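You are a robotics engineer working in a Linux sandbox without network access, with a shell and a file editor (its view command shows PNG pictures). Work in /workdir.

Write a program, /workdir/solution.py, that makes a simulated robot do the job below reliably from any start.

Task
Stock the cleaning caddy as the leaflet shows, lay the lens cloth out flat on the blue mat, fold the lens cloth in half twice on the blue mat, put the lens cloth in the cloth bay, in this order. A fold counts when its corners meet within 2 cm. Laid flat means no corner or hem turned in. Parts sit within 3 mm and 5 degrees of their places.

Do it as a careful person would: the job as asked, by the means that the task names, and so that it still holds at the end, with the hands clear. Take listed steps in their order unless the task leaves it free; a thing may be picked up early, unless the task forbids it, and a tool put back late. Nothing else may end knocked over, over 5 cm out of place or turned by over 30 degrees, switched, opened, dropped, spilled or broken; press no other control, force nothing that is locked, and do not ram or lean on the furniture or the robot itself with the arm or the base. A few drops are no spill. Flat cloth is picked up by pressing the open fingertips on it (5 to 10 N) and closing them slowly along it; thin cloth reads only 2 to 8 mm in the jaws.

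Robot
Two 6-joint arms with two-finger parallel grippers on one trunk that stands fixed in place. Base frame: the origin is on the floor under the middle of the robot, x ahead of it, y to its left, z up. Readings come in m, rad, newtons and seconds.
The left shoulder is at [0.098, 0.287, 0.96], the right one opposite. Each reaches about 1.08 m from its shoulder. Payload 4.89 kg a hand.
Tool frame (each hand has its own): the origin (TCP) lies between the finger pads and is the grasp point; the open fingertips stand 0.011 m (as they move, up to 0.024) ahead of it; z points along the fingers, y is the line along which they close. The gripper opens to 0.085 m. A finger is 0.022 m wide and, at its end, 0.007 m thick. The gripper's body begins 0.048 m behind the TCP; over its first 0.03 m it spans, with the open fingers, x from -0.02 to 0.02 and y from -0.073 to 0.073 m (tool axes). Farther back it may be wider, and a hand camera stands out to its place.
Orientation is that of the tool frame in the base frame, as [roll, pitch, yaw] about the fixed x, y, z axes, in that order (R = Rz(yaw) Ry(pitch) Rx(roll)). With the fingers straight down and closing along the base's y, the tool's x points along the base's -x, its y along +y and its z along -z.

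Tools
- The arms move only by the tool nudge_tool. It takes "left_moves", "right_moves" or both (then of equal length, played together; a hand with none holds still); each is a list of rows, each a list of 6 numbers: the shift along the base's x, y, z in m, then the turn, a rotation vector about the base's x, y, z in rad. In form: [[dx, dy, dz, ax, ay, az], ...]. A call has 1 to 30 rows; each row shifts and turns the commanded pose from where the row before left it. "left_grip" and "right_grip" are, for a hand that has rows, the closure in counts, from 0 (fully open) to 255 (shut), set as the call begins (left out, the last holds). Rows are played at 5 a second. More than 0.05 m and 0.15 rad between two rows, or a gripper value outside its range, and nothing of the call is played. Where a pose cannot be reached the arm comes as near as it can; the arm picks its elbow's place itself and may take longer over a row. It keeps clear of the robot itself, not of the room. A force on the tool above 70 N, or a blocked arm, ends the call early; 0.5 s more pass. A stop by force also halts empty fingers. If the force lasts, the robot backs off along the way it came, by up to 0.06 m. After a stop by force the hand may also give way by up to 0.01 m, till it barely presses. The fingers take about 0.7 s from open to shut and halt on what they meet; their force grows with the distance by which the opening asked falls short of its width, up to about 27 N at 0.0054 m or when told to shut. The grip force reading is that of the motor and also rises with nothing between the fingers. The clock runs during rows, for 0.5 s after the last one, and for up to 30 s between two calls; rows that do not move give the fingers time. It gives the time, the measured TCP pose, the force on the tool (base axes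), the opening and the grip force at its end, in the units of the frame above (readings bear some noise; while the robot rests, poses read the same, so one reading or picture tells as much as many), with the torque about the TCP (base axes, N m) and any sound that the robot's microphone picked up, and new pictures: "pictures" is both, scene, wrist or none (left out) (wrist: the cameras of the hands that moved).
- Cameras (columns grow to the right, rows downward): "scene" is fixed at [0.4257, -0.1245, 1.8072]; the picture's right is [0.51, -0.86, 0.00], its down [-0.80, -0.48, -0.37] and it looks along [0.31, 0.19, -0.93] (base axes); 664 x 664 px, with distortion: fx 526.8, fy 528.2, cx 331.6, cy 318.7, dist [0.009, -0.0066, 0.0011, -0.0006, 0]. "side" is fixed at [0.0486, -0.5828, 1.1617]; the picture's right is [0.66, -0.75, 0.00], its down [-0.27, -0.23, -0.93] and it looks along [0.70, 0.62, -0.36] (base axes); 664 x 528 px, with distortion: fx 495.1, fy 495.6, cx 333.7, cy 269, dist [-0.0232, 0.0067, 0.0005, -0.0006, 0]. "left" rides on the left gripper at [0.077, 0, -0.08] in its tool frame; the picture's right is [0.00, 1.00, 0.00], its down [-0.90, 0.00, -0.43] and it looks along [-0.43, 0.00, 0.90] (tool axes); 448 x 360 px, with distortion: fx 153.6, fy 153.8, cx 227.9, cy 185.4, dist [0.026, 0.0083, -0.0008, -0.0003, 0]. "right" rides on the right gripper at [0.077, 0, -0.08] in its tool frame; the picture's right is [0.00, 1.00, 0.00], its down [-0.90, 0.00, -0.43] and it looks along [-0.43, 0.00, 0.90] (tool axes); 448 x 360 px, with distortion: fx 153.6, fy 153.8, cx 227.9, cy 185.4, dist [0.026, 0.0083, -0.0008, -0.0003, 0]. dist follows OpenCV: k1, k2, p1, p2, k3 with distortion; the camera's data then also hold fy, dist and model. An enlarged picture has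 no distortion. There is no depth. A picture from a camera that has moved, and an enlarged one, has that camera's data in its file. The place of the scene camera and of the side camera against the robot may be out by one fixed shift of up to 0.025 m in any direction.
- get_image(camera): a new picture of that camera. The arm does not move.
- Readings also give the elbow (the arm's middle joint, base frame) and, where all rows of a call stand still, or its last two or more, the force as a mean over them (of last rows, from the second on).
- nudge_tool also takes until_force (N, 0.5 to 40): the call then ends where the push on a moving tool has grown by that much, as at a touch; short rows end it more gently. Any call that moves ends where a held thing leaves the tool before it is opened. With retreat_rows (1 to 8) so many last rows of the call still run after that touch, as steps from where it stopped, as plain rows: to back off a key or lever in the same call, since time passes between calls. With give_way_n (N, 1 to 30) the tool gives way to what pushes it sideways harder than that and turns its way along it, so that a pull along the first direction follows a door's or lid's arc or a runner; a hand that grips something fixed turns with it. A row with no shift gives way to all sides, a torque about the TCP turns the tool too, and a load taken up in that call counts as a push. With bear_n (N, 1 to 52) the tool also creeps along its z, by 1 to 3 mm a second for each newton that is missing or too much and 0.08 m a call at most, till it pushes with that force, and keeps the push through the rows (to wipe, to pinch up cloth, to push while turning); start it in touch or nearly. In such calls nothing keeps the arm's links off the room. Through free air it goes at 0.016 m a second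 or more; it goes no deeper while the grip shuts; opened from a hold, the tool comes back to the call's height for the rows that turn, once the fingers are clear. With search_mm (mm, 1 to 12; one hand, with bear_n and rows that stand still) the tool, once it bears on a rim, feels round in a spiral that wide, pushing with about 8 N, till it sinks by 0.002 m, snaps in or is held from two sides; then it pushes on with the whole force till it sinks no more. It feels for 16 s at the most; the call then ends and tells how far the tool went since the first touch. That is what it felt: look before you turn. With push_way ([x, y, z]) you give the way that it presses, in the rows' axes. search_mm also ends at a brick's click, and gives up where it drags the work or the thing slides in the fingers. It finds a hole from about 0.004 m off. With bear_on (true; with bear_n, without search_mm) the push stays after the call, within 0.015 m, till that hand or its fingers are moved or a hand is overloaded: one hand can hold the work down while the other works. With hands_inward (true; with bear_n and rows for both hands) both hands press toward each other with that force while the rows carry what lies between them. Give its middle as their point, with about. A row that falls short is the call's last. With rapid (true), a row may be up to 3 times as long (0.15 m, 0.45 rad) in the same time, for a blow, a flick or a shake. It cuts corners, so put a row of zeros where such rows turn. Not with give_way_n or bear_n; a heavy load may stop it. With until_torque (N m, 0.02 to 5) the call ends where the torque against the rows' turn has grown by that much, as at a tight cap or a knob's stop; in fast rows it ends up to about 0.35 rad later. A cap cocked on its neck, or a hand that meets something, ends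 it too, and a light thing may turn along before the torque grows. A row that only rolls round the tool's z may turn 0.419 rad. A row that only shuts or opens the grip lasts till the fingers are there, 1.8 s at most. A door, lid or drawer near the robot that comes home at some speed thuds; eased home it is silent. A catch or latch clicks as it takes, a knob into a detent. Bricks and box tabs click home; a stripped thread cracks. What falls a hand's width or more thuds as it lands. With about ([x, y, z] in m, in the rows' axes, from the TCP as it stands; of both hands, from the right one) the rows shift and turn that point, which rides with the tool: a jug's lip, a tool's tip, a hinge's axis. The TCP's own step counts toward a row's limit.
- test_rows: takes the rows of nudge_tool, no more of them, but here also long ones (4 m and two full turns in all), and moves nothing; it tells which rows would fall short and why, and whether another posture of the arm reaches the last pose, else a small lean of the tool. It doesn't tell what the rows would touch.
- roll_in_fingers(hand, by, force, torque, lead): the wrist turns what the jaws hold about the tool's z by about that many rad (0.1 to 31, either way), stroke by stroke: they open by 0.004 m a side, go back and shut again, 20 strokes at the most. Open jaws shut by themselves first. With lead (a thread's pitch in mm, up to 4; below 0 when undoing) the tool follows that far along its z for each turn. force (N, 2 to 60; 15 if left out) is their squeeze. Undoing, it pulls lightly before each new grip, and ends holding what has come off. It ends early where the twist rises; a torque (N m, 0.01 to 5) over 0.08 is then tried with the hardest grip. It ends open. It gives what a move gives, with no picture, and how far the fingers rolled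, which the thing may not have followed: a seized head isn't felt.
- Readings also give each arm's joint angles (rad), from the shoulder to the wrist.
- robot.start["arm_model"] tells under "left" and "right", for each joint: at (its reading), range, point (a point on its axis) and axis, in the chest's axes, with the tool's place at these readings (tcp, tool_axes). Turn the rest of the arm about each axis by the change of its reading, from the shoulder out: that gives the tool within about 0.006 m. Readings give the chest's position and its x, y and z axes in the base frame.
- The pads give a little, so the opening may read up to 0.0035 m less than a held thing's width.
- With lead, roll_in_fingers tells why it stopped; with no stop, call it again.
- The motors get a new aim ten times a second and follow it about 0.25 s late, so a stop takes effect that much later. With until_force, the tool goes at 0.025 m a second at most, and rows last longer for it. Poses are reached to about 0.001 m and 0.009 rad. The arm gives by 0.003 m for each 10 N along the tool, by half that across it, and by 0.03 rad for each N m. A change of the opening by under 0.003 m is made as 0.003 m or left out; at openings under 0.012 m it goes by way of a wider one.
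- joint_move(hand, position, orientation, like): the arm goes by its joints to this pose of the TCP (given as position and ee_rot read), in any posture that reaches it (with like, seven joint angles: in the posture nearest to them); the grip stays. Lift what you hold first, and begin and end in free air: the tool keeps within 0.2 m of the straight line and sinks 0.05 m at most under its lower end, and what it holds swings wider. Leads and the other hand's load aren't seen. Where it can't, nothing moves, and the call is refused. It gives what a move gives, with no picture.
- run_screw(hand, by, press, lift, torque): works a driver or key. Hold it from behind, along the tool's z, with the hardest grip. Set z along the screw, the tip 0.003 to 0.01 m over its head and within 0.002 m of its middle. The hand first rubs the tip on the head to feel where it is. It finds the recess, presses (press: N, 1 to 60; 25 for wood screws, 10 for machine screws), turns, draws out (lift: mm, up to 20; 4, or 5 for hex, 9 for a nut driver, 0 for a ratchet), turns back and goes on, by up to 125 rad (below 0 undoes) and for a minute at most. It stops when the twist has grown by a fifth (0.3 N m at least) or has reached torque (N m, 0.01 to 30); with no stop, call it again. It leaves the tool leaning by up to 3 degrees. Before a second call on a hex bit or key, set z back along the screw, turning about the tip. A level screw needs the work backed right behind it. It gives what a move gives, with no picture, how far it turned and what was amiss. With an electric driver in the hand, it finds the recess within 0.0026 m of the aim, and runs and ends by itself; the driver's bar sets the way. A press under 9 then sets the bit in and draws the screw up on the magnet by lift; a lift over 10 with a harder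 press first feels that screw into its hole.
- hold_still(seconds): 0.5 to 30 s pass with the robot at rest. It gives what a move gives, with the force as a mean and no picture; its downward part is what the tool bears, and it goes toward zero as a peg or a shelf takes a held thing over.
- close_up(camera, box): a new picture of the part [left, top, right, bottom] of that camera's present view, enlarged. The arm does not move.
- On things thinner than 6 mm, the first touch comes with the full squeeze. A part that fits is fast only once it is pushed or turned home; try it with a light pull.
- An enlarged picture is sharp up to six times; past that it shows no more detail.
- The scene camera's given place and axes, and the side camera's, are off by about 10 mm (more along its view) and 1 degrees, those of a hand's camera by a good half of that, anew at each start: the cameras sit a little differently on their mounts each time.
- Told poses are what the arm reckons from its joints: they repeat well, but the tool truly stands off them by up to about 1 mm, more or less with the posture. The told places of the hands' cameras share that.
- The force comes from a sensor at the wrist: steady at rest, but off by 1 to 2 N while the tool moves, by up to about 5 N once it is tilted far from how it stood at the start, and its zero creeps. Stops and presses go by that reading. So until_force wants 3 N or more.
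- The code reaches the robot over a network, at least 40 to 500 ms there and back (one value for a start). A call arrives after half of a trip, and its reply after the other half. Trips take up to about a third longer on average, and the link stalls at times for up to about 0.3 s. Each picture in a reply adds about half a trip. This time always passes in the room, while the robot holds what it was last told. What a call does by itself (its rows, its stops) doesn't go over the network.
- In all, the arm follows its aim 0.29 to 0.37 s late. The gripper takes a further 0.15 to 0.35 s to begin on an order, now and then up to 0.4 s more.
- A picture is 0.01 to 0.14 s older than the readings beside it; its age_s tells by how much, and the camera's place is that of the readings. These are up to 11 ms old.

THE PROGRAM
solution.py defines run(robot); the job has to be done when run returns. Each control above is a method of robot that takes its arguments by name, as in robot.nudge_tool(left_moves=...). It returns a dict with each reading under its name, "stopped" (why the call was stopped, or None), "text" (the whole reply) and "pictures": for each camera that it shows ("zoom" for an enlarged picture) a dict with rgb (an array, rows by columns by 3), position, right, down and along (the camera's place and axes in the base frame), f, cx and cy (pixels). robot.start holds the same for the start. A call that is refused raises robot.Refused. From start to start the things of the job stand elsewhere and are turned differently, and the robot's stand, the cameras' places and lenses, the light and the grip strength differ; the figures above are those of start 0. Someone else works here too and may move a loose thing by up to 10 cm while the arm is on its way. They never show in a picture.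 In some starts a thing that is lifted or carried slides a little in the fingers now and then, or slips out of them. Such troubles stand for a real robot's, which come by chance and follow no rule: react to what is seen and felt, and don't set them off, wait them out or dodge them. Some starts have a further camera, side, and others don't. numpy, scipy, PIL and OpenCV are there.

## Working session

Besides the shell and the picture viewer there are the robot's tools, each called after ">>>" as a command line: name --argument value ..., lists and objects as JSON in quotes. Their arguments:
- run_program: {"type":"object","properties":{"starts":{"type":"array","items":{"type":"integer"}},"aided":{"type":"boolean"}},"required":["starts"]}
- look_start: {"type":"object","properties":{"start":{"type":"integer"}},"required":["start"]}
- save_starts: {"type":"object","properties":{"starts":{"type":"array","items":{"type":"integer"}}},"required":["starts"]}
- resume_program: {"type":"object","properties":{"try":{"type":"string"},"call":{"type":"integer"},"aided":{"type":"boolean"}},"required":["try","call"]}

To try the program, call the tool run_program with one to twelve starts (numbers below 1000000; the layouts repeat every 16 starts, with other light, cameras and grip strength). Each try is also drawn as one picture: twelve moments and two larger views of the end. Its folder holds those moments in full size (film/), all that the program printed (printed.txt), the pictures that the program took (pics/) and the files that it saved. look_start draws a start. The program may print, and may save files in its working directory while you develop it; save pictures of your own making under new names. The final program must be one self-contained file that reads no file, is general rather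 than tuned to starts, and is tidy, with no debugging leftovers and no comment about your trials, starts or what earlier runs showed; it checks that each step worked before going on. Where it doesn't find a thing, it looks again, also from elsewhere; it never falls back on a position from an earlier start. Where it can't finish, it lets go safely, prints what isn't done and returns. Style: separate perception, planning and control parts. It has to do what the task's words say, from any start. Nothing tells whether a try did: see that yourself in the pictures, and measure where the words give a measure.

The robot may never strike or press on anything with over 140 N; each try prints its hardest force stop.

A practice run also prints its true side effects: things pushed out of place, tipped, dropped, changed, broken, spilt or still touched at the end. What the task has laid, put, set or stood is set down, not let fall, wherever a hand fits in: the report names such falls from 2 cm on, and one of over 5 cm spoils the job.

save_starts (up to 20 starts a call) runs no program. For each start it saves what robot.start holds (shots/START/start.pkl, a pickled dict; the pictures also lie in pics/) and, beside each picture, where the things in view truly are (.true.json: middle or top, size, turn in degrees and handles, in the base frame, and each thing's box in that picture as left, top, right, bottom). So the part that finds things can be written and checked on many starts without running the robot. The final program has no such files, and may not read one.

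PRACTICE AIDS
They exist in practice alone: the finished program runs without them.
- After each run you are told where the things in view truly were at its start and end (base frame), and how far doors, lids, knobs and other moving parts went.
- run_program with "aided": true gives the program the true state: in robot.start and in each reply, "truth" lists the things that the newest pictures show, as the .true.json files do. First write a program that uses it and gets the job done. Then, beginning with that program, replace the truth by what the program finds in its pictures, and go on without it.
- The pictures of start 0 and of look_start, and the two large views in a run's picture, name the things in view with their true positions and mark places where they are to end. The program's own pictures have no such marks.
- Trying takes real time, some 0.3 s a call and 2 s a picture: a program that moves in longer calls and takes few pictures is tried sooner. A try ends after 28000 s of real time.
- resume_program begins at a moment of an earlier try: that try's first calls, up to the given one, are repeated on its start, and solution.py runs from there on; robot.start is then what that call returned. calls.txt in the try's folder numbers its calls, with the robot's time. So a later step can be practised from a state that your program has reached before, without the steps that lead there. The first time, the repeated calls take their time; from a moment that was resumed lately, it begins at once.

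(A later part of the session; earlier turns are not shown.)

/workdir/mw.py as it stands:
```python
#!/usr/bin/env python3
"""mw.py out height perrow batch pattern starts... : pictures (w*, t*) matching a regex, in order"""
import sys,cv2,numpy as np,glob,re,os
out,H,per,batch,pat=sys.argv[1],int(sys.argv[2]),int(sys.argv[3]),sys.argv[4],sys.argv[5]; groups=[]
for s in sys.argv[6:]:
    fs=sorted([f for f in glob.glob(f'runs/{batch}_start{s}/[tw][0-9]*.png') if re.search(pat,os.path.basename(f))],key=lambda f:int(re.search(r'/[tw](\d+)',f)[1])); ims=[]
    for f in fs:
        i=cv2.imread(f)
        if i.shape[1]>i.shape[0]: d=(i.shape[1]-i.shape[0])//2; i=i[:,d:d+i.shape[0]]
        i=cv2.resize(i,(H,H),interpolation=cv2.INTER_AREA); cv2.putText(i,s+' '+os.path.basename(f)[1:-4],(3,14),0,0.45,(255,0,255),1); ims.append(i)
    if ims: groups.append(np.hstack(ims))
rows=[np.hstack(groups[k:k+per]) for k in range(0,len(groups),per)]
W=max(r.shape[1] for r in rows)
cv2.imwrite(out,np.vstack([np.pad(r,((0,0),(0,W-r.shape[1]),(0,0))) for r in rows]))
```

>>> run_program --starts '[14,30,46,62,1,2,11,12,78,94,17,18]' --aided true

```text
start 14: the program crashed; ended at 231 s after 128 calls; force stops 0; side effects: cc cleaner on the floor; cc rinse on the floor; cc blower on the floor; cc swabs on the floor; cc loupe on the floor; cc tissue on the floor; picture: runs/027_start14/film.png
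truly, at the start (base frame, m): cleaning caddy middle [0.79, -0.414, 0.755], turned 96.0 degrees; lens cleaner bottle middle [0.714, 0.153, 0.786], turned -45.0 degrees; rinse bottle middle [0.643, 0.147, 0.786], turned -80.0 degrees; air blower middle [0.799, 0.206, 0.801], turned -88.0 degrees; swab tube middle [0.646, 0.393, 0.782], turned -19.0 degrees; lens brush middle [0.775, 0.454, 0.787], turned 88.0 degrees; loupe middle [0.757, 0.372, 0.767], turned 134.0 degrees; lens tissue pack middle [0.684, 0.22, 0.776], turned -158.0 degrees; lens cloth middle [0.906, 0.259, 0.747], its own corners [[0.894, 0.351, 0.756], [0.889, 0.133, 0.741], [0.914, 0.297, 0.744], [0.916, 0.204, 0.757]], 35% lying open; blue mat top [0.818, -0.075, 0.742], turned -90.0 degrees; cloth bay top [0.855, -0.406, 0.744], turned 96.0 degrees
truly, at the end (base frame, m): cleaning caddy middle [0.79, -0.414, 0.755], turned 96.0 degrees; lens cleaner bottle middle [0.16, 0.388, 0.018], turned 53.0 degrees; rinse bottle middle [0.545, 0.166, 0.018], turned -106.0 degrees; air blower middle [0.517, -0.347, 0.024], turned 4.0 degrees; swab tube middle [0.346, 0.506, 0.015], turned 121.0 degrees; lens brush middle [0.775, 0.454, 0.787], turned 88.0 degrees; loupe middle [0.523, 0.287, 0.021], turned 21.0 degrees; lens tissue pack middle [0.283, 0.059, 0.011], turned 174.0 degrees; lens cloth middle [0.818, 0.088, 0.747], its own corners [[0.634, 0.157, 0.743], [0.723, 0.014, 0.746], [0.835, 0.121, 0.745], [0.842, 0.038, 0.768]], 48% lying open; blue mat top [0.818, -0.075, 0.742], turned -90.0 degrees; cloth bay top [0.855, -0.406, 0.744], turned 96.0 degrees
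Traceback (most recent call last):
  File "solution.py", line 1979, in run
    k=min(sight_corners(bench,h,k,0.05),key=lambda q:norm(q.point-k)); ks[h]=k=replace(k,point=at(k.point,bench.floor(k.point)+CLOTH_THICKNESS),notch=0); P[h]=corner_grip(h,k,d2,corner_turn(h,k,-1)); b.move({h:[P[h].raised(0.08)]})
ValueError: min() iterable argument is empty

start 30: the program ran to its end; ended at 225 s after 121 calls; force stops 0; side effects: cc cleaner on the floor; cc rinse on the floor; cc blower on the floor; cc swabs on the floor; cc loupe on the floor; cc tissue on the floor; picture: runs/027_start30/film.png
truly, at the start (base frame, m): cleaning caddy middle [0.79, -0.413, 0.755], turned 96.0 degrees; lens cleaner bottle middle [0.713, 0.153, 0.786], turned -45.0 degrees; rinse bottle middle [0.643, 0.147, 0.786], turned -80.0 degrees; air blower middle [0.799, 0.206, 0.801], turned -88.0 degrees; swab tube middle [0.646, 0.393, 0.782], turned -19.0 degrees; lens brush middle [0.775, 0.454, 0.787], turned 88.0 degrees; loupe middle [0.757, 0.372, 0.767], turned 134.0 degrees; lens tissue pack middle [0.684, 0.22, 0.776], turned -158.0 degrees; lens cloth middle [0.906, 0.26, 0.747], its own corners [[0.894, 0.352, 0.756], [0.889, 0.134, 0.741], [0.914, 0.298, 0.744], [0.916, 0.205, 0.757]], 35% lying open; blue mat top [0.818, -0.075, 0.742], turned -90.0 degrees; cloth bay top [0.855, -0.406, 0.744], turned 96.0 degrees
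truly, at the end (base frame, m): cleaning caddy middle [0.79, -0.413, 0.755], turned 96.0 degrees; lens cleaner bottle middle [0.535, 0.251, 0.018], turned -45.0 degrees; rinse bottle middle [0.479, 0.2, 0.046], turned -68.0 degrees; air blower middle [0.48, 0.259, 0.061], turned -85.0 degrees; swab tube middle [-0.447, 1.078, 0.015], turned -16.0 degrees; lens brush middle [0.775, 0.454, 0.787], turned 88.0 degrees; loupe middle [0.507, 0.399, 0.021], turned -118.0 degrees; lens tissue pack middle [0.85, 0.534, 0.028], turned 146.0 degrees; lens cloth middle [0.796, -0.086, 0.746], its own corners [[0.958, 0.068, 0.746], [0.942, -0.222, 0.747], [0.652, -0.229, 0.776], [0.656, 0.064, 0.743]], 97% lying open; blue mat top [0.818, -0.075, 0.742], turned -90.0 degrees; cloth bay top [0.855, -0.406, 0.744], turned 96.0 degrees

start 46: the program crashed; ended at 233 s after 103 calls; force stops 0; side effects: cc cleaner on the floor; cc rinse on the floor; cc swabs on the floor; cc loupe on the floor; cc tissue on the floor; picture: runs/027_start46/film.png
truly, at the start (base frame, m): cleaning caddy middle [0.79, -0.414, 0.755], turned 96.0 degrees; lens cleaner bottle middle [0.714, 0.153, 0.786], turned -45.0 degrees; rinse bottle middle [0.643, 0.147, 0.786], turned -80.0 degrees; air blower middle [0.799, 0.206, 0.801], turned -88.0 degrees; swab tube middle [0.646, 0.393, 0.782], turned -19.0 degrees; lens brush middle [0.775, 0.454, 0.787], turned 88.0 degrees; loupe middle [0.757, 0.372, 0.767], turned 134.0 degrees; lens tissue pack middle [0.684, 0.22, 0.776], turned -158.0 degrees; lens cloth middle [0.906, 0.259, 0.747], its own corners [[0.894, 0.351, 0.756], [0.889, 0.133, 0.741], [0.914, 0.297, 0.744], [0.916, 0.204, 0.757]], 35% lying open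; blue mat top [0.818, -0.075, 0.742], turned -90.0 degrees; cloth bay top [0.855, -0.406, 0.744], turned 96.0 degrees
truly, at the end (base frame, m): cleaning caddy middle [0.79, -0.414, 0.755], turned 96.0 degrees; lens cleaner bottle middle [0.276, 0.504, 0.018], turned 34.0 degrees; rinse bottle middle [0.389, 0.193, 0.018], turned -87.0 degrees; air blower middle [0.775, 0.118, 0.764], turned 8.0 degrees; swab tube middle [0.595, 1.081, 0.015], turned -4.0 degrees; lens brush middle [0.775, 0.454, 0.787], turned 88.0 degrees; loupe middle [0.478, 0.419, 0.027], turned 130.0 degrees; lens tissue pack middle [0.59, 0.308, 0.036], turned 22.0 degrees; lens cloth middle [0.769, 0.07, 0.763], its own corners [[0.958, 0.068, 0.749], [0.758, 0.047, 0.748], [0.712, 0.013, 0.743], [0.69, 0.053, 0.76]], 28% lying open; blue mat top [0.818, -0.075, 0.742], turned -90.0 degrees; cloth bay top [0.855, -0.406, 0.744], turned 96.0 degrees
Traceback (most recent call last):
  File "solution.py", line 1979, in run
    k=min(sight_corners(bench,h,k,0.05),key=lambda q:norm(q.point-k)); ks[h]=k=replace(k,point=at(k.point,bench.floor(k.point)+CLOTH_THICKNESS),notch=0); P[h]=corner_grip(h,k,d2,corner_turn(h,k,-1)); b.move({h:[P[h].raised(0.08)]})
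ValueError: min() iterable argument is empty

start 62: the program ran to its end; ended at 165 s after 100 calls; force stops 0; side effects: cc cleaner on the floor; cc rinse on the floor; cc blower on the floor; cc swabs on the floor; cc loupe on the floor; cc tissue on the floor; picture: runs/027_start62/film.png
truly, at the start (base frame, m): cleaning caddy middle [0.79, -0.413, 0.755], turned 96.0 degrees; lens cleaner bottle middle [0.713, 0.153, 0.786], turned -45.0 degrees; rinse bottle middle [0.643, 0.147, 0.786], turned -80.0 degrees; air blower middle [0.799, 0.206, 0.801], turned -88.0 degrees; swab tube middle [0.646, 0.393, 0.782], turned -19.0 degrees; lens brush middle [0.775, 0.454, 0.787], turned 88.0 degrees; loupe middle [0.757, 0.372, 0.767], turned 134.0 degrees; lens tissue pack middle [0.684, 0.22, 0.776], turned -158.0 degrees; lens cloth middle [0.906, 0.26, 0.747], its own corners [[0.894, 0.352, 0.756], [0.889, 0.134, 0.741], [0.914, 0.298, 0.744], [0.916, 0.205, 0.757]], 35% lying open; blue mat top [0.818, -0.075, 0.742], turned -90.0 degrees; cloth bay top [0.855, -0.406, 0.744], turned 96.0 degrees
truly, at the end (base frame, m): cleaning caddy middle [0.79, -0.413, 0.755], turned 96.0 degrees; lens cleaner bottle middle [0.496, 0.259, 0.025], turned -9.0 degrees; rinse bottle middle [0.382, 0.258, 0.018], turned 3.0 degrees; air blower middle [0.42, -0.131, 0.024], turned 157.0 degrees; swab tube middle [0.456, 0.5, 0.015], turned 22.0 degrees; lens brush middle [0.775, 0.454, 0.787], turned 88.0 degrees; loupe middle [0.48, 0.422, 0.027], turned 127.0 degrees; lens tissue pack middle [0.509, 0.323, 0.011], turned 89.0 degrees; lens cloth middle [0.797, -0.073, 0.746], its own corners [[0.957, 0.078, 0.751], [0.946, -0.22, 0.744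], [0.654, -0.215, 0.776], [0.657, 0.076, 0.743]], 96% lying open; blue mat top [0.818, -0.075, 0.742], turned -90.0 degrees; cloth bay top [0.855, -0.406, 0.744], turned 96.0 degrees

start 1: the program ran to its end; ended at 194 s after 104 calls; force stops 0; side effects: cc cleaner on the floor; cc rinse on the floor; cc swabs on the floor; cc brush on the floor; cc loupe on the floor; cc tissue on the floor; picture: runs/027_start1/film.png
truly, at the start (base frame, m): cleaning caddy middle [0.748, -0.5, 0.755], turned 2.0 degrees; lens cleaner bottle middle [0.803, 0.126, 0.786], turned 124.0 degrees; rinse bottle middle [0.762, 0.287, 0.786], turned 41.0 degrees; air blower middle [0.738, 0.406, 0.801], turned -100.0 degrees; swab tube middle [0.842, 0.359, 0.782], turned -139.0 degrees; lens brush middle [0.694, 0.305, 0.787], turned 165.0 degrees; loupe middle [0.661, 0.241, 0.767], turned -180.0 degrees; lens tissue pack middle [0.66, 0.157, 0.776], turned -102.0 degrees; lens cloth middle [0.906, 0.209, 0.747], its own corners [[0.894, 0.301, 0.756], [0.889, 0.083, 0.741], [0.914, 0.247, 0.744], [0.916, 0.154, 0.757]], 35% lying open; blue mat top [0.818, -0.125, 0.742], turned -90.0 degrees; cloth bay top [0.75, -0.566, 0.744], turned 2.0 degrees
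truly, at the end (base frame, m): cleaning caddy middle [0.748, -0.5, 0.755], turned 2.0 degrees; lens cleaner bottle middle [0.48, 0.176, 0.046], turned 124.0 degrees; rinse bottle middle [0.482, 0.337, 0.046], turned 30.0 degrees; air blower middle [0.738, 0.406, 0.801], turned -100.0 degrees; swab tube middle [0.568, 0.366, 0.015], turned 30.0 degrees; lens brush middle [0.466, 0.582, 0.012], turned -176.0 degrees; loupe middle [0.245, -0.114, 0.021], turned -124.0 degrees; lens tissue pack middle [0.485, 0.118, 0.036], turned -119.0 degrees; lens cloth middle [0.796, -0.126, 0.745], its own corners [[0.956, 0.028, 0.752], [0.944, -0.271, 0.75], [0.652, -0.271, 0.775], [0.654, 0.022, 0.743]], 98% lying open; blue mat top [0.818, -0.125, 0.742], turned -90.0 degrees; cloth bay top [0.75, -0.566, 0.744], turned 2.0 degrees

start 2: the program ran to its end; ended at 191 s after 104 calls; force stops 0; side effects: cc cleaner on the floor; cc rinse on the floor; cc swabs on the floor; cc loupe on the floor; cc tissue on the floor; cc cloth is still touched; picture: runs/027_start2/film.png
truly, at the start (base frame, m): cleaning caddy middle [0.825, -0.462, 0.755], turned 7.0 degrees; lens cleaner bottle middle [0.737, 0.232, 0.786], turned -125.0 degrees; rinse bottle middle [0.705, 0.131, 0.787], turned -165.0 degrees; air blower middle [0.877, 0.423, 0.801], turned 94.0 degrees; swab tube middle [0.677, 0.19, 0.782], turned 110.0 degrees; lens brush middle [0.914, 0.489, 0.787], turned 180.0 degrees; loupe middle [0.718, 0.394, 0.767], turned -62.0 degrees; lens tissue pack middle [0.818, 0.272, 0.776], turned 48.0 degrees; lens cloth middle [0.956, 0.259, 0.747], its own corners [[0.944, 0.351, 0.756], [0.939, 0.133, 0.741], [0.964, 0.297, 0.744], [0.966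, 0.204, 0.757]], 35% lying open; blue mat top [0.868, -0.075, 0.742], turned -90.0 degrees; cloth bay top [0.834, -0.528, 0.744], turned 7.0 degrees
truly, at the end (base frame, m): cleaning caddy middle [0.825, -0.462, 0.755], turned 7.0 degrees; lens cleaner bottle middle [0.481, 0.281, 0.046], turned -98.0 degrees; rinse bottle middle [0.561, 0.448, 0.018], turned 162.0 degrees; air blower middle [0.877, 0.423, 0.801], turned 94.0 degrees; swab tube middle [0.539, 0.266, 0.015], turned 112.0 degrees; lens brush middle [0.914, 0.489, 0.787], turned 180.0 degrees; loupe middle [0.48, 0.444, 0.027], turned -38.0 degrees; lens tissue pack middle [0.43, 0.363, 0.011], turned 69.0 degrees; lens cloth middle [0.844, -0.079, 0.745], its own corners [[0.998, 0.082, 0.748], [0.995, -0.22, 0.752], [0.704, -0.226, 0.774], [0.697, 0.066, 0.743]], 98% lying open; blue mat top [0.868, -0.075, 0.742], turned -90.0 degrees; cloth bay top [0.834, -0.528, 0.744], turned 7.0 degrees

start 11: the program crashed; ended at 275 s after 130 calls; force stops 0; side effects: cc cleaner on the floor; cc rinse on the floor; cc swabs on the floor; cc brush on the floor; cc tissue on the floor; picture: runs/027_start11/film.png
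truly, at the start (base frame, m): cleaning caddy middle [0.821, -0.416, 0.756], turned -20.0 degrees; lens cleaner bottle middle [0.805, 0.165, 0.786], turned 84.0 degrees; rinse bottle middle [0.823, 0.291, 0.786], turned -26.0 degrees; air blower middle [0.854, 0.445, 0.801], turned -102.0 degrees; swab tube middle [0.762, 0.232, 0.782], turned 131.0 degrees; lens brush middle [0.698, 0.152, 0.787], turned -72.0 degrees; loupe middle [0.755, 0.44, 0.767], turned -32.0 degrees; lens tissue pack middle [0.749, 0.308, 0.776], turned -3.0 degrees; lens cloth middle [0.956, 0.259, 0.747], its own corners [[0.944, 0.351, 0.756], [0.939, 0.133, 0.741], [0.964, 0.297, 0.744], [0.966, 0.204, 0.757]], 35% lying open; blue mat top [0.868, -0.075, 0.742], turned -90.0 degrees; cloth bay top [0.798, -0.478, 0.745], turned -20.0 degrees
truly, at the end (base frame, m): cleaning caddy middle [0.821, -0.416, 0.756], turned -20.0 degrees; lens cleaner bottle middle [0.263, 0.103, 0.046], turned 72.0 degrees; rinse bottle middle [0.455, 0.456, 0.018], turned 12.0 degrees; air blower middle [0.854, 0.445, 0.801], turned -102.0 degrees; swab tube middle [0.42, 0.243, 0.015], turned 122.0 degrees; lens brush middle [0.543, 0.179, 0.012], turned -106.0 degrees; loupe middle [0.755, 0.44, 0.767], turned -32.0 degrees; lens tissue pack middle [0.033, 0.551, 0.028], turned -23.0 degrees; lens cloth middle [0.878, -0.088, 0.748], its own corners [[0.992, 0.085, 0.743], [1.031, -0.19, 0.758], [0.802, -0.1, 0.762], [0.705, 0.005, 0.743]], 74% lying open; blue mat top [0.868, -0.075, 0.742], turned -90.0 degrees; cloth bay top [0.798, -0.478, 0.745], turned -20.0 degrees
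Traceback (most recent call last):
  File "solution.py", line 1979, in run
    k=min(sight_corners(bench,h,k,0.05),key=lambda q:norm(q.point-k)); ks[h]=k=replace(k,point=at(k.point,bench.floor(k.point)+CLOTH_THICKNESS),notch=0); P[h]=corner_grip(h,k,d2,corner_turn(h,k,-1)); b.move({h:[P[h].raised(0.08)]})
ValueError: min() iterable argument is empty

start 12: the program ran to its end; ended at 206 s after 113 calls; force stops 0; side effects: cc cleaner on the floor; cc rinse on the floor; cc blower on the floor; cc swabs on the floor; cc brush on the floor; cc tissue on the floor; picture: runs/027_start12/film.png
truly, at the start (base frame, m): cleaning caddy middle [0.827, -0.33, 0.756], turned 19.0 degrees; lens cleaner bottle middle [0.735, 0.273, 0.786], turned 102.0 degrees; rinse bottle middle [0.644, 0.27, 0.786], turned -166.0 degrees; air blower middle [0.669, 0.445, 0.801], turned 72.0 degrees; swab tube middle [0.622, 0.335, 0.782], turned 141.0 degrees; lens brush middle [0.695, 0.374, 0.787], turned -179.0 degrees; loupe middle [0.676, 0.564, 0.767], turned 49.0 degrees; lens tissue pack middle [0.753, 0.347, 0.776], turned 173.0 degrees; lens cloth middle [0.907, 0.359, 0.747], its own corners [[0.894, 0.451, 0.756], [0.889, 0.233, 0.741], [0.914, 0.397, 0.744], [0.916, 0.304, 0.757]], 35% lying open; blue mat top [0.818, 0.025, 0.742], turned -90.0 degrees; cloth bay top [0.849, -0.392, 0.745], turned 19.0 degrees
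truly, at the end (base frame, m): cleaning caddy middle [0.827, -0.33, 0.756], turned 19.0 degrees; lens cleaner bottle middle [-0.566, 1.315, 0.018], turned -43.0 degrees; rinse bottle middle [0.481, 0.316, 0.046], turned 162.0 degrees; air blower middle [0.627, 0.479, 0.024], turned -115.0 degrees; swab tube middle [0.402, 0.631, 0.015], turned -164.0 degrees; lens brush middle [0.409, -0.041, 0.012], turned 172.0 degrees; loupe middle [0.676, 0.564, 0.767], turned 49.0 degrees; lens tissue pack middle [0.481, 0.396, 0.036], turned 163.0 degrees; lens cloth middle [0.879, 0.362, 0.746], its own corners [[0.73, 0.445, 0.77], [0.79, 0.228, 0.755], [0.897, 0.396, 0.744], [0.904, 0.31, 0.761]], 49% lying open; blue mat top [0.818, 0.025, 0.742], turned -90.0 degrees; cloth bay top [0.849, -0.392, 0.745], turned 19.0 degrees; leaflet middle [1.142, 0.103, 0.873], turned -94.0 degrees

start 78: the program ran to its end; ended at 229 s after 128 calls; force stops 0; side effects: cc cleaner on the floor; cc rinse on the floor; cc blower on the floor; cc swabs on the floor; cc loupe on the floor; cc tissue on the floor; picture: runs/027_start78/film.png
truly, at the start (base frame, m): cleaning caddy middle [0.79, -0.414, 0.755], turned 96.0 degrees; lens cleaner bottle middle [0.714, 0.153, 0.786], turned -45.0 degrees; rinse bottle middle [0.643, 0.147, 0.786], turned -80.0 degrees; air blower middle [0.799, 0.206, 0.801], turned -88.0 degrees; swab tube middle [0.646, 0.393, 0.782], turned -19.0 degrees; lens brush middle [0.775, 0.454, 0.787], turned 88.0 degrees; loupe middle [0.757, 0.372, 0.767], turned 134.0 degrees; lens tissue pack middle [0.684, 0.22, 0.776], turned -158.0 degrees; lens cloth middle [0.906, 0.259, 0.747], its own corners [[0.894, 0.351, 0.756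], [0.889, 0.133, 0.741], [0.914, 0.297, 0.744], [0.916, 0.204, 0.757]], 35% lying open; blue mat top [0.818, -0.075, 0.742], turned -90.0 degrees; cloth bay top [0.855, -0.406, 0.744], turned 96.0 degrees
truly, at the end (base frame, m): cleaning caddy middle [0.79, -0.414, 0.755], turned 96.0 degrees; lens cleaner bottle middle [0.48, 0.202, 0.046], turned -44.0 degrees; rinse bottle middle [0.534, -0.044, 0.018], turned 12.0 degrees; air blower middle [1.203, 0.17, 0.024], turned -165.0 degrees; swab tube middle [0.515, 0.474, 0.015], turned -33.0 degrees; lens brush middle [0.775, 0.454, 0.787], turned 88.0 degrees; loupe middle [0.481, 0.421, 0.027], turned 90.0 degrees; lens tissue pack middle [0.466, 0.265, 0.036], turned -142.0 degrees; lens cloth middle [0.808, -0.085, 0.743], its own corners [[0.664, 0.078, 0.751], [0.653, -0.183, 0.762], [0.935, -0.246, 0.743], [0.964, 0.052, 0.743]], 100% lying open; blue mat top [0.818, -0.075, 0.742], turned -90.0 degrees; cloth bay top [0.855, -0.406, 0.744], turned 96.0 degrees

start 94: the program ran to its end; ended at 193 s after 113 calls; force stops 0; side effects: cc cleaner on the floor; cc rinse on the floor; cc blower on the floor; cc swabs on the floor; cc loupe on the floor; cc tissue on the floor; picture: runs/027_start94/film.png
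truly, at the start (base frame, m): cleaning caddy middle [0.79, -0.414, 0.755], turned 96.0 degrees; lens cleaner bottle middle [0.714, 0.153, 0.786], turned -45.0 degrees; rinse bottle middle [0.643, 0.147, 0.786], turned -80.0 degrees; air blower middle [0.799, 0.206, 0.801], turned -88.0 degrees; swab tube middle [0.646, 0.393, 0.782], turned -19.0 degrees; lens brush middle [0.775, 0.454, 0.787], turned 88.0 degrees; loupe middle [0.757, 0.372, 0.767], turned 134.0 degrees; lens tissue pack middle [0.684, 0.22, 0.776], turned -158.0 degrees; lens cloth middle [0.906, 0.259, 0.747], its own corners [[0.894, 0.351, 0.756], [0.889, 0.133, 0.741], [0.914, 0.297, 0.744], [0.916, 0.204, 0.757]], 35% lying open; blue mat top [0.818, -0.075, 0.742], turned -90.0 degrees; cloth bay top [0.855, -0.406, 0.744], turned 96.0 degrees
truly, at the end (base frame, m): cleaning caddy middle [0.79, -0.414, 0.755], turned 96.0 degrees; lens cleaner bottle middle [0.486, 0.047, 0.018], turned 3.0 degrees; rinse bottle middle [0.358, 0.281, 0.018], turned 13.0 degrees; air blower middle [0.486, 0.201, 0.024], turned 179.0 degrees; swab tube middle [0.524, 0.698, 0.015], turned -8.0 degrees; lens brush middle [0.775, 0.454, 0.787], turned 88.0 degrees; loupe middle [0.483, 0.433, 0.027], turned 114.0 degrees; lens tissue pack middle [0.715, 0.304, 0.036], turned -170.0 degrees; lens cloth middle [0.823, -0.075, 0.747], its own corners [[0.673, 0.065, 0.751], [0.672, -0.209, 0.758], [0.935, -0.117, 0.746], [0.97, 0.053, 0.743]], 73% lying open; blue mat top [0.818, -0.075, 0.742], turned -90.0 degrees; cloth bay top [0.855, -0.406, 0.744], turned 96.0 degrees

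start 17: the program crashed; ended at 172 s after 100 calls; force stops 0; side effects: cc cleaner on the floor; cc swabs on the floor; cc brush on the floor; cc loupe on the floor; cc tissue on the floor; picture: runs/027_start17/film.png
truly, at the start (base frame, m): cleaning caddy middle [0.748, -0.5, 0.755], turned 2.0 degrees; lens cleaner bottle middle [0.803, 0.126, 0.786], turned 124.0 degrees; rinse bottle middle [0.762, 0.287, 0.786], turned 41.0 degrees; air blower middle [0.738, 0.406, 0.801], turned -100.0 degrees; swab tube middle [0.842, 0.359, 0.782], turned -139.0 degrees; lens brush middle [0.694, 0.305, 0.787], turned 165.0 degrees; loupe middle [0.661, 0.241, 0.767], turned -180.0 degrees; lens tissue pack middle [0.66, 0.157, 0.776], turned -102.0 degrees; lens cloth middle [0.906, 0.209, 0.747], its own corners [[0.894, 0.301, 0.756], [0.889, 0.083, 0.741], [0.914, 0.247, 0.744], [0.916, 0.154, 0.757]], 35% lying open; blue mat top [0.818, -0.125, 0.742], turned -90.0 degrees; cloth bay top [0.75, -0.566, 0.744], turned 2.0 degrees
truly, at the end (base frame, m): cleaning caddy middle [0.748, -0.5, 0.755], turned 2.0 degrees; lens cleaner bottle middle [0.479, 0.176, 0.046], turned 124.0 degrees; rinse bottle middle [0.693, 0.288, 0.758], turned 95.0 degrees; air blower middle [0.738, 0.406, 0.801], turned -100.0 degrees; swab tube middle [0.553, 0.648, 0.015], turned -143.0 degrees; lens brush middle [0.507, 0.078, 0.012], turned -175.0 degrees; loupe middle [0.478, 0.29, 0.027], turned -178.0 degrees; lens tissue pack middle [0.858, -0.105, 0.027], turned -118.0 degrees; lens cloth middle [0.886, -0.247, 0.751], its own corners [[0.892, -0.424, 0.741], [0.686, -0.239, 0.751], [0.974, -0.287, 0.745], [0.877, -0.232, 0.743]], 49% lying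 open; blue mat top [0.818, -0.125, 0.742], turned -90.0 degrees; cloth bay top [0.75, -0.566, 0.744], turned 2.0 degrees
Traceback (most recent call last):
  File "solution.py", line 1979, in run
    k=min(sight_corners(bench,h,k,0.05),key=lambda q:norm(q.point-k)); ks[h]=k=replace(k,point=at(k.point,bench.floor(k.point)+CLOTH_THICKNESS),notch=0); P[h]=corner_grip(h,k,d2,corner_turn(h,k,-1)); b.move({h:[P[h].raised(0.08)]})
ValueError: min() iterable argument is empty

start 18: the program ran to its end; ended at 177 s after 105 calls; force stops 0; side effects: cc cleaner on the floor; cc rinse on the floor; cc swabs on the floor; cc loupe on the floor; cc tissue on the floor; cc cloth is still touched; picture: runs/027_start18/film.png
truly, at the start (base frame, m): cleaning caddy middle [0.825, -0.462, 0.755], turned 7.0 degrees; lens cleaner bottle middle [0.737, 0.232, 0.786], turned -125.0 degrees; rinse bottle middle [0.705, 0.131, 0.787], turned -165.0 degrees; air blower middle [0.877, 0.423, 0.801], turned 94.0 degrees; swab tube middle [0.677, 0.19, 0.782], turned 110.0 degrees; lens brush middle [0.914, 0.489, 0.787], turned 180.0 degrees; loupe middle [0.718, 0.394, 0.767], turned -62.0 degrees; lens tissue pack middle [0.818, 0.272, 0.776], turned 48.0 degrees; lens cloth middle [0.956, 0.259, 0.747], its own corners [[0.944, 0.351, 0.756], [0.939, 0.133, 0.741], [0.964, 0.297, 0.744], [0.966, 0.204, 0.757]], 35% lying open; blue mat top [0.868, -0.075, 0.742], turned -90.0 degrees; cloth bay top [0.834, -0.528, 0.744], turned 7.0 degrees
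truly, at the end (base frame, m): cleaning caddy middle [0.825, -0.462, 0.755], turned 7.0 degrees; lens cleaner bottle middle [0.494, 0.186, 0.018], turned -172.0 degrees; rinse bottle middle [0.225, -0.181, 0.018], turned 157.0 degrees; air blower middle [0.877, 0.423, 0.801], turned 94.0 degrees; swab tube middle [1.321, 0.205, 0.015], turned -5.0 degrees; lens brush middle [0.914, 0.489, 0.787], turned 180.0 degrees; loupe middle [0.482, 0.446, 0.027], turned -44.0 degrees; lens tissue pack middle [0.48, 0.321, 0.036], turned 59.0 degrees; lens cloth middle [0.935, 0.262, 0.746], its own corners [[0.785, 0.346, 0.772], [0.841, 0.128, 0.749], [0.954, 0.299, 0.744], [0.958, 0.208, 0.758]], 49% lying open; blue mat top [0.868, -0.075, 0.742], turned -90.0 degrees; cloth bay top [0.834, -0.528, 0.744], turned 7.0 degrees; leaflet middle [1.195, -0.061, 0.873], turned -93.0 degrees
```

```bash
cd /workdir; for s in 14 30 46 62 1 2 11 12 78 94 17 18; do echo $s $(grep -E "squeeze|^taut|^pinch|fell|None \[" runs/027_start$s/log.txt | awk '/squeeze/{split($0,a,"]"); o=a[2]+0; if(o>0) printf "%s@%s=%s ",substr($2,1,1),$3*1000,o*1000; else printf "."; next} /^taut/{printf "T%s%s%s ",$2,$3,$4; next} /^pinch/{printf "P%s%s ",$2,$3; next} /fell/{printf "SHORT "}'); done; python3 mw.py v/a.png 250 3 027 'back|r1' 14 30 46 62 1 2 11 12 78 94 17 18
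```

```text
14 ...l@5=0.3 l@6=0.3 l@7=1.6 .....r@10=1.6 T0.283[0.0006,0.0003]
30 .....l@7=2.5 r@5=2.5 T0.273[0.0025,0.0025] P[0.0008,0.0027]
46 ....l@6=2.2 r@5=29.5 T0.306[0.0022,0.0295]
62 l@2=1.5 r@5=1.5 T0.298[0.002,0.002] P[0.0,0.002]
1 .l@3=1.5 r@5=1.5 T0.303[0.0015,0.0015] P[0.0011,0.0027]
2 .l@3=2.1 .r@6=1.6 T0.305[0.0021,0.0016] P[0.0016,0.0023]
11 l@2=0.4 ...l@6=0.4 l@7=2.1 .....r@10=2.1 T0.283[0.0021,0.0021]
12 ....l@6=2 .......
78 ..l@4=0.4 .l@6=0.7 l@7=2.5 r@5=2.2 T0.277[0.0036,0.0022] P[0.0025,0.0022] T0.253[0.0025,0.0014]
94 l@2=0.8 l@3=2 r@5=1.2 T0.287[0.002,0.0016] P[0.0016,0.002] T0.276[0.0016,0.002]
17 ...l@5=1.5 r@5=2.4 T0.260[0.0,0.0024]
18 .l@3=0.9 .l@5=1.7 .......
```

View /workdir/v/a.png

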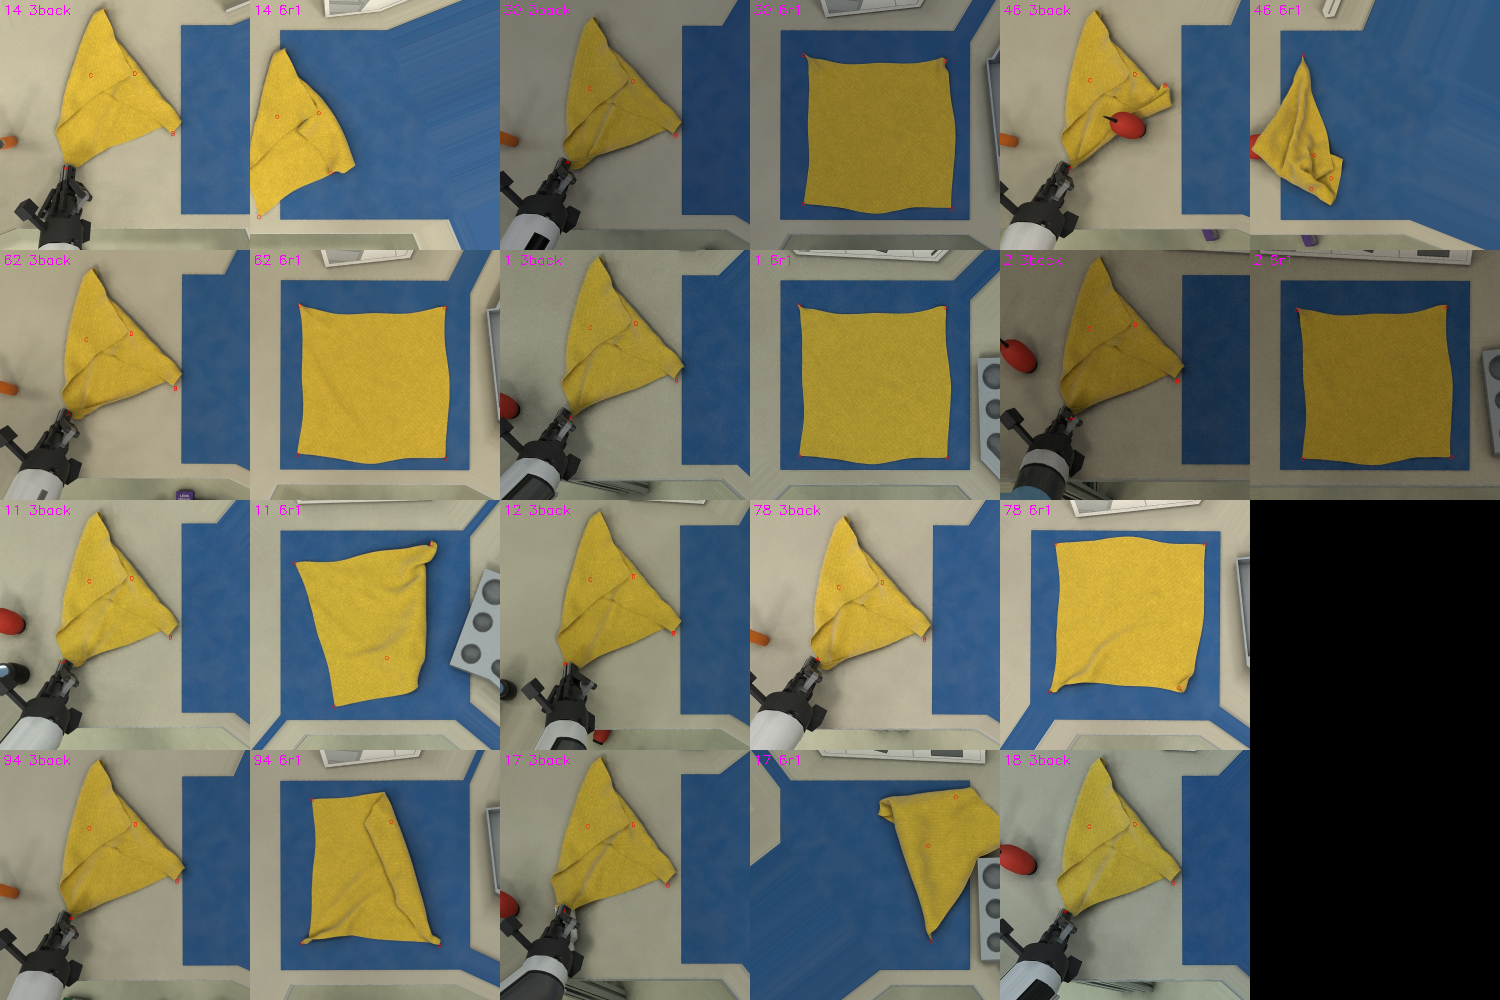

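```bash
cd /workdir && for s in 14 17 12 18 11; do echo == $s; grep -E "stopped|  [AB] \[|^0\.|fell" runs/027_start$s/log.txt | cut -c1-130 | sed -n '3,11p'; done; for s in 30 62 1 2 78 94; do echo $s $(grep -E " [AB] \[" runs/027_start$s/log.txt | sed 's/.*\] \([AB]\) /\1/' | head -6); done; python3 mw.py v/a.png 250 3 027 'w[45]' 14 12 18 11 62 1
```

```text
== 14
stopped in row 12 (left hand): the held thing left the tool; the commanded pose is now the measured one
0.0016
   [115 200] stopped: stopped in row 25 (right hand): the held thing left the tool; the commanded pose is now the measured one
stopped in row 25 (right hand): the held thing left the tool; the commanded pose is now the measured one
== 17
0.0024
   [87 141] stopped: stopped in row 9 (left hand): the held thing left the tool; the commanded pose is now the measured one
stopped in row 9 (left hand): the held thing left the tool; the commanded pose is now the measured one
== 12
== 18
== 11
   [113 236] stopped: stopped in row 16 (left hand): the force on the tool changed by as much as was asked; the commanded pose now
30 B[-1.5 -1.2 2.2] A[-1.2 -0.5 -2.1] A[-1.3 -1. 0.6] B[ 5.8 5.2 -12.5] B[ 2.6 -0.4 1.3]
62 B[ 0.2 -1.7 -3.2] A[ 0.8 0.3 -1.9] A[ 0.5 0.6 -2.2] B[ 6.8 5.4 -12.5] B[ 1.7 -0. 0.3]
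1 B[-2.3 1.4 3.5] A[-2.1 0.9 -0.1] A[-1.4 0.5 -1.5] B[ 5.9 3.9 -10.7] B[ 2.1 -0.1 5.7]
2 B[-2.2 3.1 6. ] A[-1.3 1.7 -1.4] A[-2.3 1.6 -0.2] B[ 7.5 4. -11.4] B[0.9 0.7 1.1]
78 B[-1.8 0. 0.4] A[-1. 1.2 -1.6] A[-1.9 1.2 0.3] B[ 6. 5.8 -10.9] B[ 0.7 -0.4 3.3] A[ 0.4 -2.7 -1. ]
94 B[-2.3 -0.5 -0.8] A[-3.2 -0.8 -0.7] A[-2.9 -0.1 -1. ] B[ 3.7 3.9 -11.8] B[ 1.8 0.4 -0.5] A[-1.6 -4.2 1.5]
```

View /workdir/v/a.png

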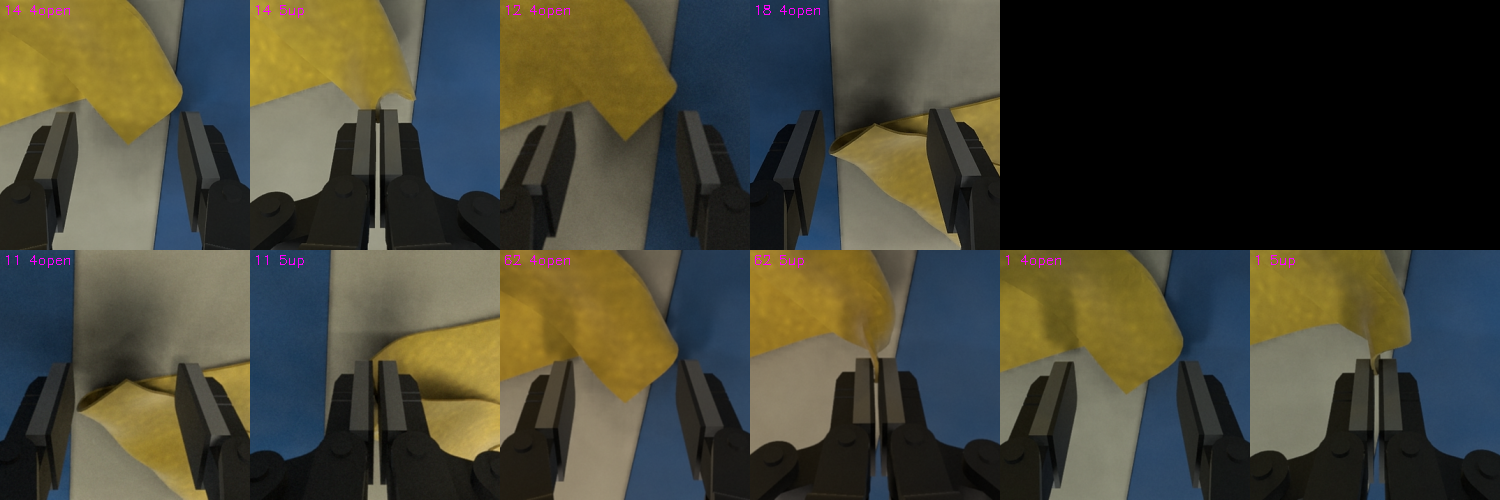

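```bash
cd /workdir && for s in 14 12 18 62 1; do echo == $s; grep -E " B \[|squeeze right" runs/027_start$s/log.txt | cut -c1-125 | sed -n '3,4p;$p' ; done; grep -E "squeeze left|stopped|^0\.0" runs/027_start14/log.txt | tail -8 | cut -c1-100;  grep -E "squeeze left|stopped|^0\.0" runs/027_start17/log.txt | tail -5 | cut -c1-100; for s in 30 62 1 2; do grep -A1 " r1 " runs/027_start$s/log.txt | cut -c1-190; done
```

```text
== 14
     [0.7925 0.1332 0.759 ] in 4 ang 91 notch 0.97 side -1 [ 0.0578 -0.0358] B [1.5 1.2 4. ]
   squeeze right 0.0050 [0.7979 0.1329 0.7548] 0.0
   squeeze right 0.0100 [0.7978 0.134  0.7503] 0.0016
== 12
     [0.7902 0.2301 0.7579] in 8 ang 93 notch 0.90 side -1 [ 0.0613 -0.0325] B [0.2 0.1 1.9]
   squeeze right 0.0050 [0.7947 0.2305 0.7569] 0.0
   squeeze right 0.0110 [0.7949 0.2309 0.7516] 0.0
== 18
     [0.8423 0.1333 0.7571] in 4 ang 92 notch 0.94 side -1 [ 0.0567 -0.0362] B [1.3 1.3 1.1]
   squeeze right 0.0050 [0.8452 0.1326 0.7552] 0.0
   squeeze right 0.0110 [0.8453 0.1334 0.7494] 0.0
== 62
     [0.7827 0.127  0.7583] in 9 ang 90 notch 1.03 side -1 [ 0.0545 -0.0374] B [ 1.7 -0.   0.3]
   squeeze right 0.0050 [0.7901 0.1283 0.7535] 0.0015
   squeeze right 0.0050 [0.7901 0.1283 0.7535] 0.0015
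== 1
     [0.7981 0.0749 0.7617] in 8 ang 87 notch 0.95 side -1 [ 0.0585 -0.0411] B [ 2.1 -0.1  5.7]
   squeeze right 0.0050 [0.8035 0.0761 0.7572] 0.0015
   squeeze right 0.0050 [0.8035 0.0761 0.7572] 0.0015
   squeeze left 0.0060 [0.8878 0.3478 0.7498] 0.0003
   squeeze left 0.0070 [0.8875 0.3485 0.7489] 0.0016
0.0016
   [80 133] stopped: stopped in row 12 (left hand): the held thing left the tool; the commanded pose
stopped in row 12 (left hand): the held thing left the tool; the commanded pose is now the measured 
0.0016
   [115 200] stopped: stopped in row 25 (right hand): the held thing left the tool; the commanded po
stopped in row 25 (right hand): the held thing left the tool; the commanded pose is now the measured
   squeeze left 0.0050 [0.8863 0.2968 0.751 ] 0.0015
0.0015
0.0024
   [87 141] stopped: stopped in row 9 (left hand): the held thing left the tool; the commanded pose 
stopped in row 9 (left hand): the held thing left the tool; the commanded pose is now the measured o
[105 190] r1 cloth [[0.959, 0.067, 0.747], [0.947, -0.217, 0.745], [0.652, -0.228, 0.744], [0.661, 0.067, 0.743]] 1.0 0.757
   spread 0.935 chords [0.2963 0.2732 0.2915 0.2901] arcs [0.306 0.282 0.298 0.298] folds 0 err [3.4542 4.5282 8.9244 3.0225]
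[84 136] r1 cloth [[0.959, 0.076, 0.752], [0.955, -0.216, 0.745], [0.653, -0.216, 0.746], [0.661, 0.08, 0.743]] 1.0 0.752
   spread 0.946 chords [0.2985 0.2907 0.2943 0.2928] arcs [0.304 0.3   0.3   0.302] folds 37 err [3.6196 0.891  0.8702 4.7282]
[88 160] r1 cloth [[0.957, 0.027, 0.753], [0.953, -0.267, 0.75], [0.652, -0.27, 0.745], [0.657, 0.026, 0.743]] 1.0 0.753
   spread 0.955 chords [0.3    0.2897 0.2955 0.2925] arcs [0.306 0.298 0.302 0.302] folds 0 err [3.0832 2.2955 3.2981 3.2271]
[88 158] r1 cloth [[0.998, 0.081, 0.751], [1.004, -0.217, 0.752], [0.704, -0.226, 0.744], [0.701, 0.07, 0.743]] 1.0 0.755
   spread 0.960 chords [0.3003 0.2924 0.2956 0.2935] arcs [0.306 0.3   0.302 0.302] folds 27 err [3.2738 3.2251 4.8246 2.3758]
```

```bash
cd /workdir && for s in 30 62 1 2; do echo == $s; sed -n '/ r1 /,$p' runs/027_start$s/log.txt | tail -n +3 | grep -v corners | cut -c1-120; done; sed -n '/ r1 /,$p' runs/027_start78/log.txt | tail -n +3 | grep -v corners | cut -c1-150|head -12; python3 mw.py v/a.png 220 4 027 'flat|r2' 30 62 1 2 78 94
```

```text
== 30
     [0.6623 0.0643 0.7446] in -52 ang 92 notch 0.10 side 1 [ 0.0727 -0.0468] D [ 1.3 -2.7  1.6]
     [ 0.6538 -0.2271  0.7459] in 45 ang 90 notch 0.13 side 1 [0.0851 0.0905] C [1.8 0.9 1.9]
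pinch [0.0008, 0.0027]
[0.0005, 0.0027]
== 62
     [0.6642 0.0782 0.7426] in -53 ang 92 notch 0.13 side 1 [ 0.0719 -0.0511] D [ 3.2 -1.8 -0.4]
     [ 0.6538 -0.2154  0.7453] in 45 ang 92 notch 0.13 side 1 [0.0828 0.0935] C [ 0.8  0.6 -0.7]
pinch [0.0, 0.002]
[0.0, 0.002]
== 1
     [0.6587 0.0241 0.746 ] in -51 ang 91 notch 0.13 side 1 [ 0.0728 -0.0418] D [ 1.7 -1.9  3. ]
     [ 0.654  -0.2697  0.7456] in 45 ang 90 notch 0.13 side 1 [0.0904 0.0833] C [2.  0.3 0.6]
pinch [0.0011, 0.0027]
[0.0, 0.0023]
== 2
     [0.7027 0.0686 0.747 ] in -51 ang 91 notch 0.08 side -1 [ 0.0653 -0.0858] D [ 1.7 -1.4  4. ]
     [ 0.7056 -0.2244  0.7451] in 47 ang 87 notch 0.13 side 1 [0.0878 0.0914] C [1.6 1.6 1.1]
pinch [0.0016, 0.0023]
[0.0, 0.0023]
     [0.6844 0.0713 0.749 ] in -56 ang 80 notch 0.38 side 1 [ 0.0653 -0.0668] A [ 0.4 -2.7 -1. ]
     [ 0.6833 -0.1943  0.752 ] in 35 ang 106 notch 0.42 side 1 [0.0871 0.0467] B [ -8.7 -10.3  -9. ]
pinch [0.0025, 0.0022]
[0.0025, 0.0014]
yaws [-0.784   0.7918]
None
   [121 215] stopped: stopped in row 6 (left hand): the force on the tool changed by as much as was asked; the commanded pose now lies on the row's li
taut 0.253 [0.0025, 0.0014]
None
None [(np.float64(-0.7839841459000212), np.float64(0.5)), (np.float64(0.7918215890910006), np.float64(0.5))] [0.0025, 0.0014]
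[128 229] r2 cloth [[0.664, 0.078, 0.751], [0.653, -0.183, 0.762], [0.935, -0.246, 0.743], [0.964, 0.052, 0.743]] 1.0 0.762
   spread 0.946 chords [0.2935 0.296  0.2961 0.2675] arcs [0.302 0.304 0.302 0.28 ] folds 188 err [9.6803 2.7491 3.2865 4.6816]
```

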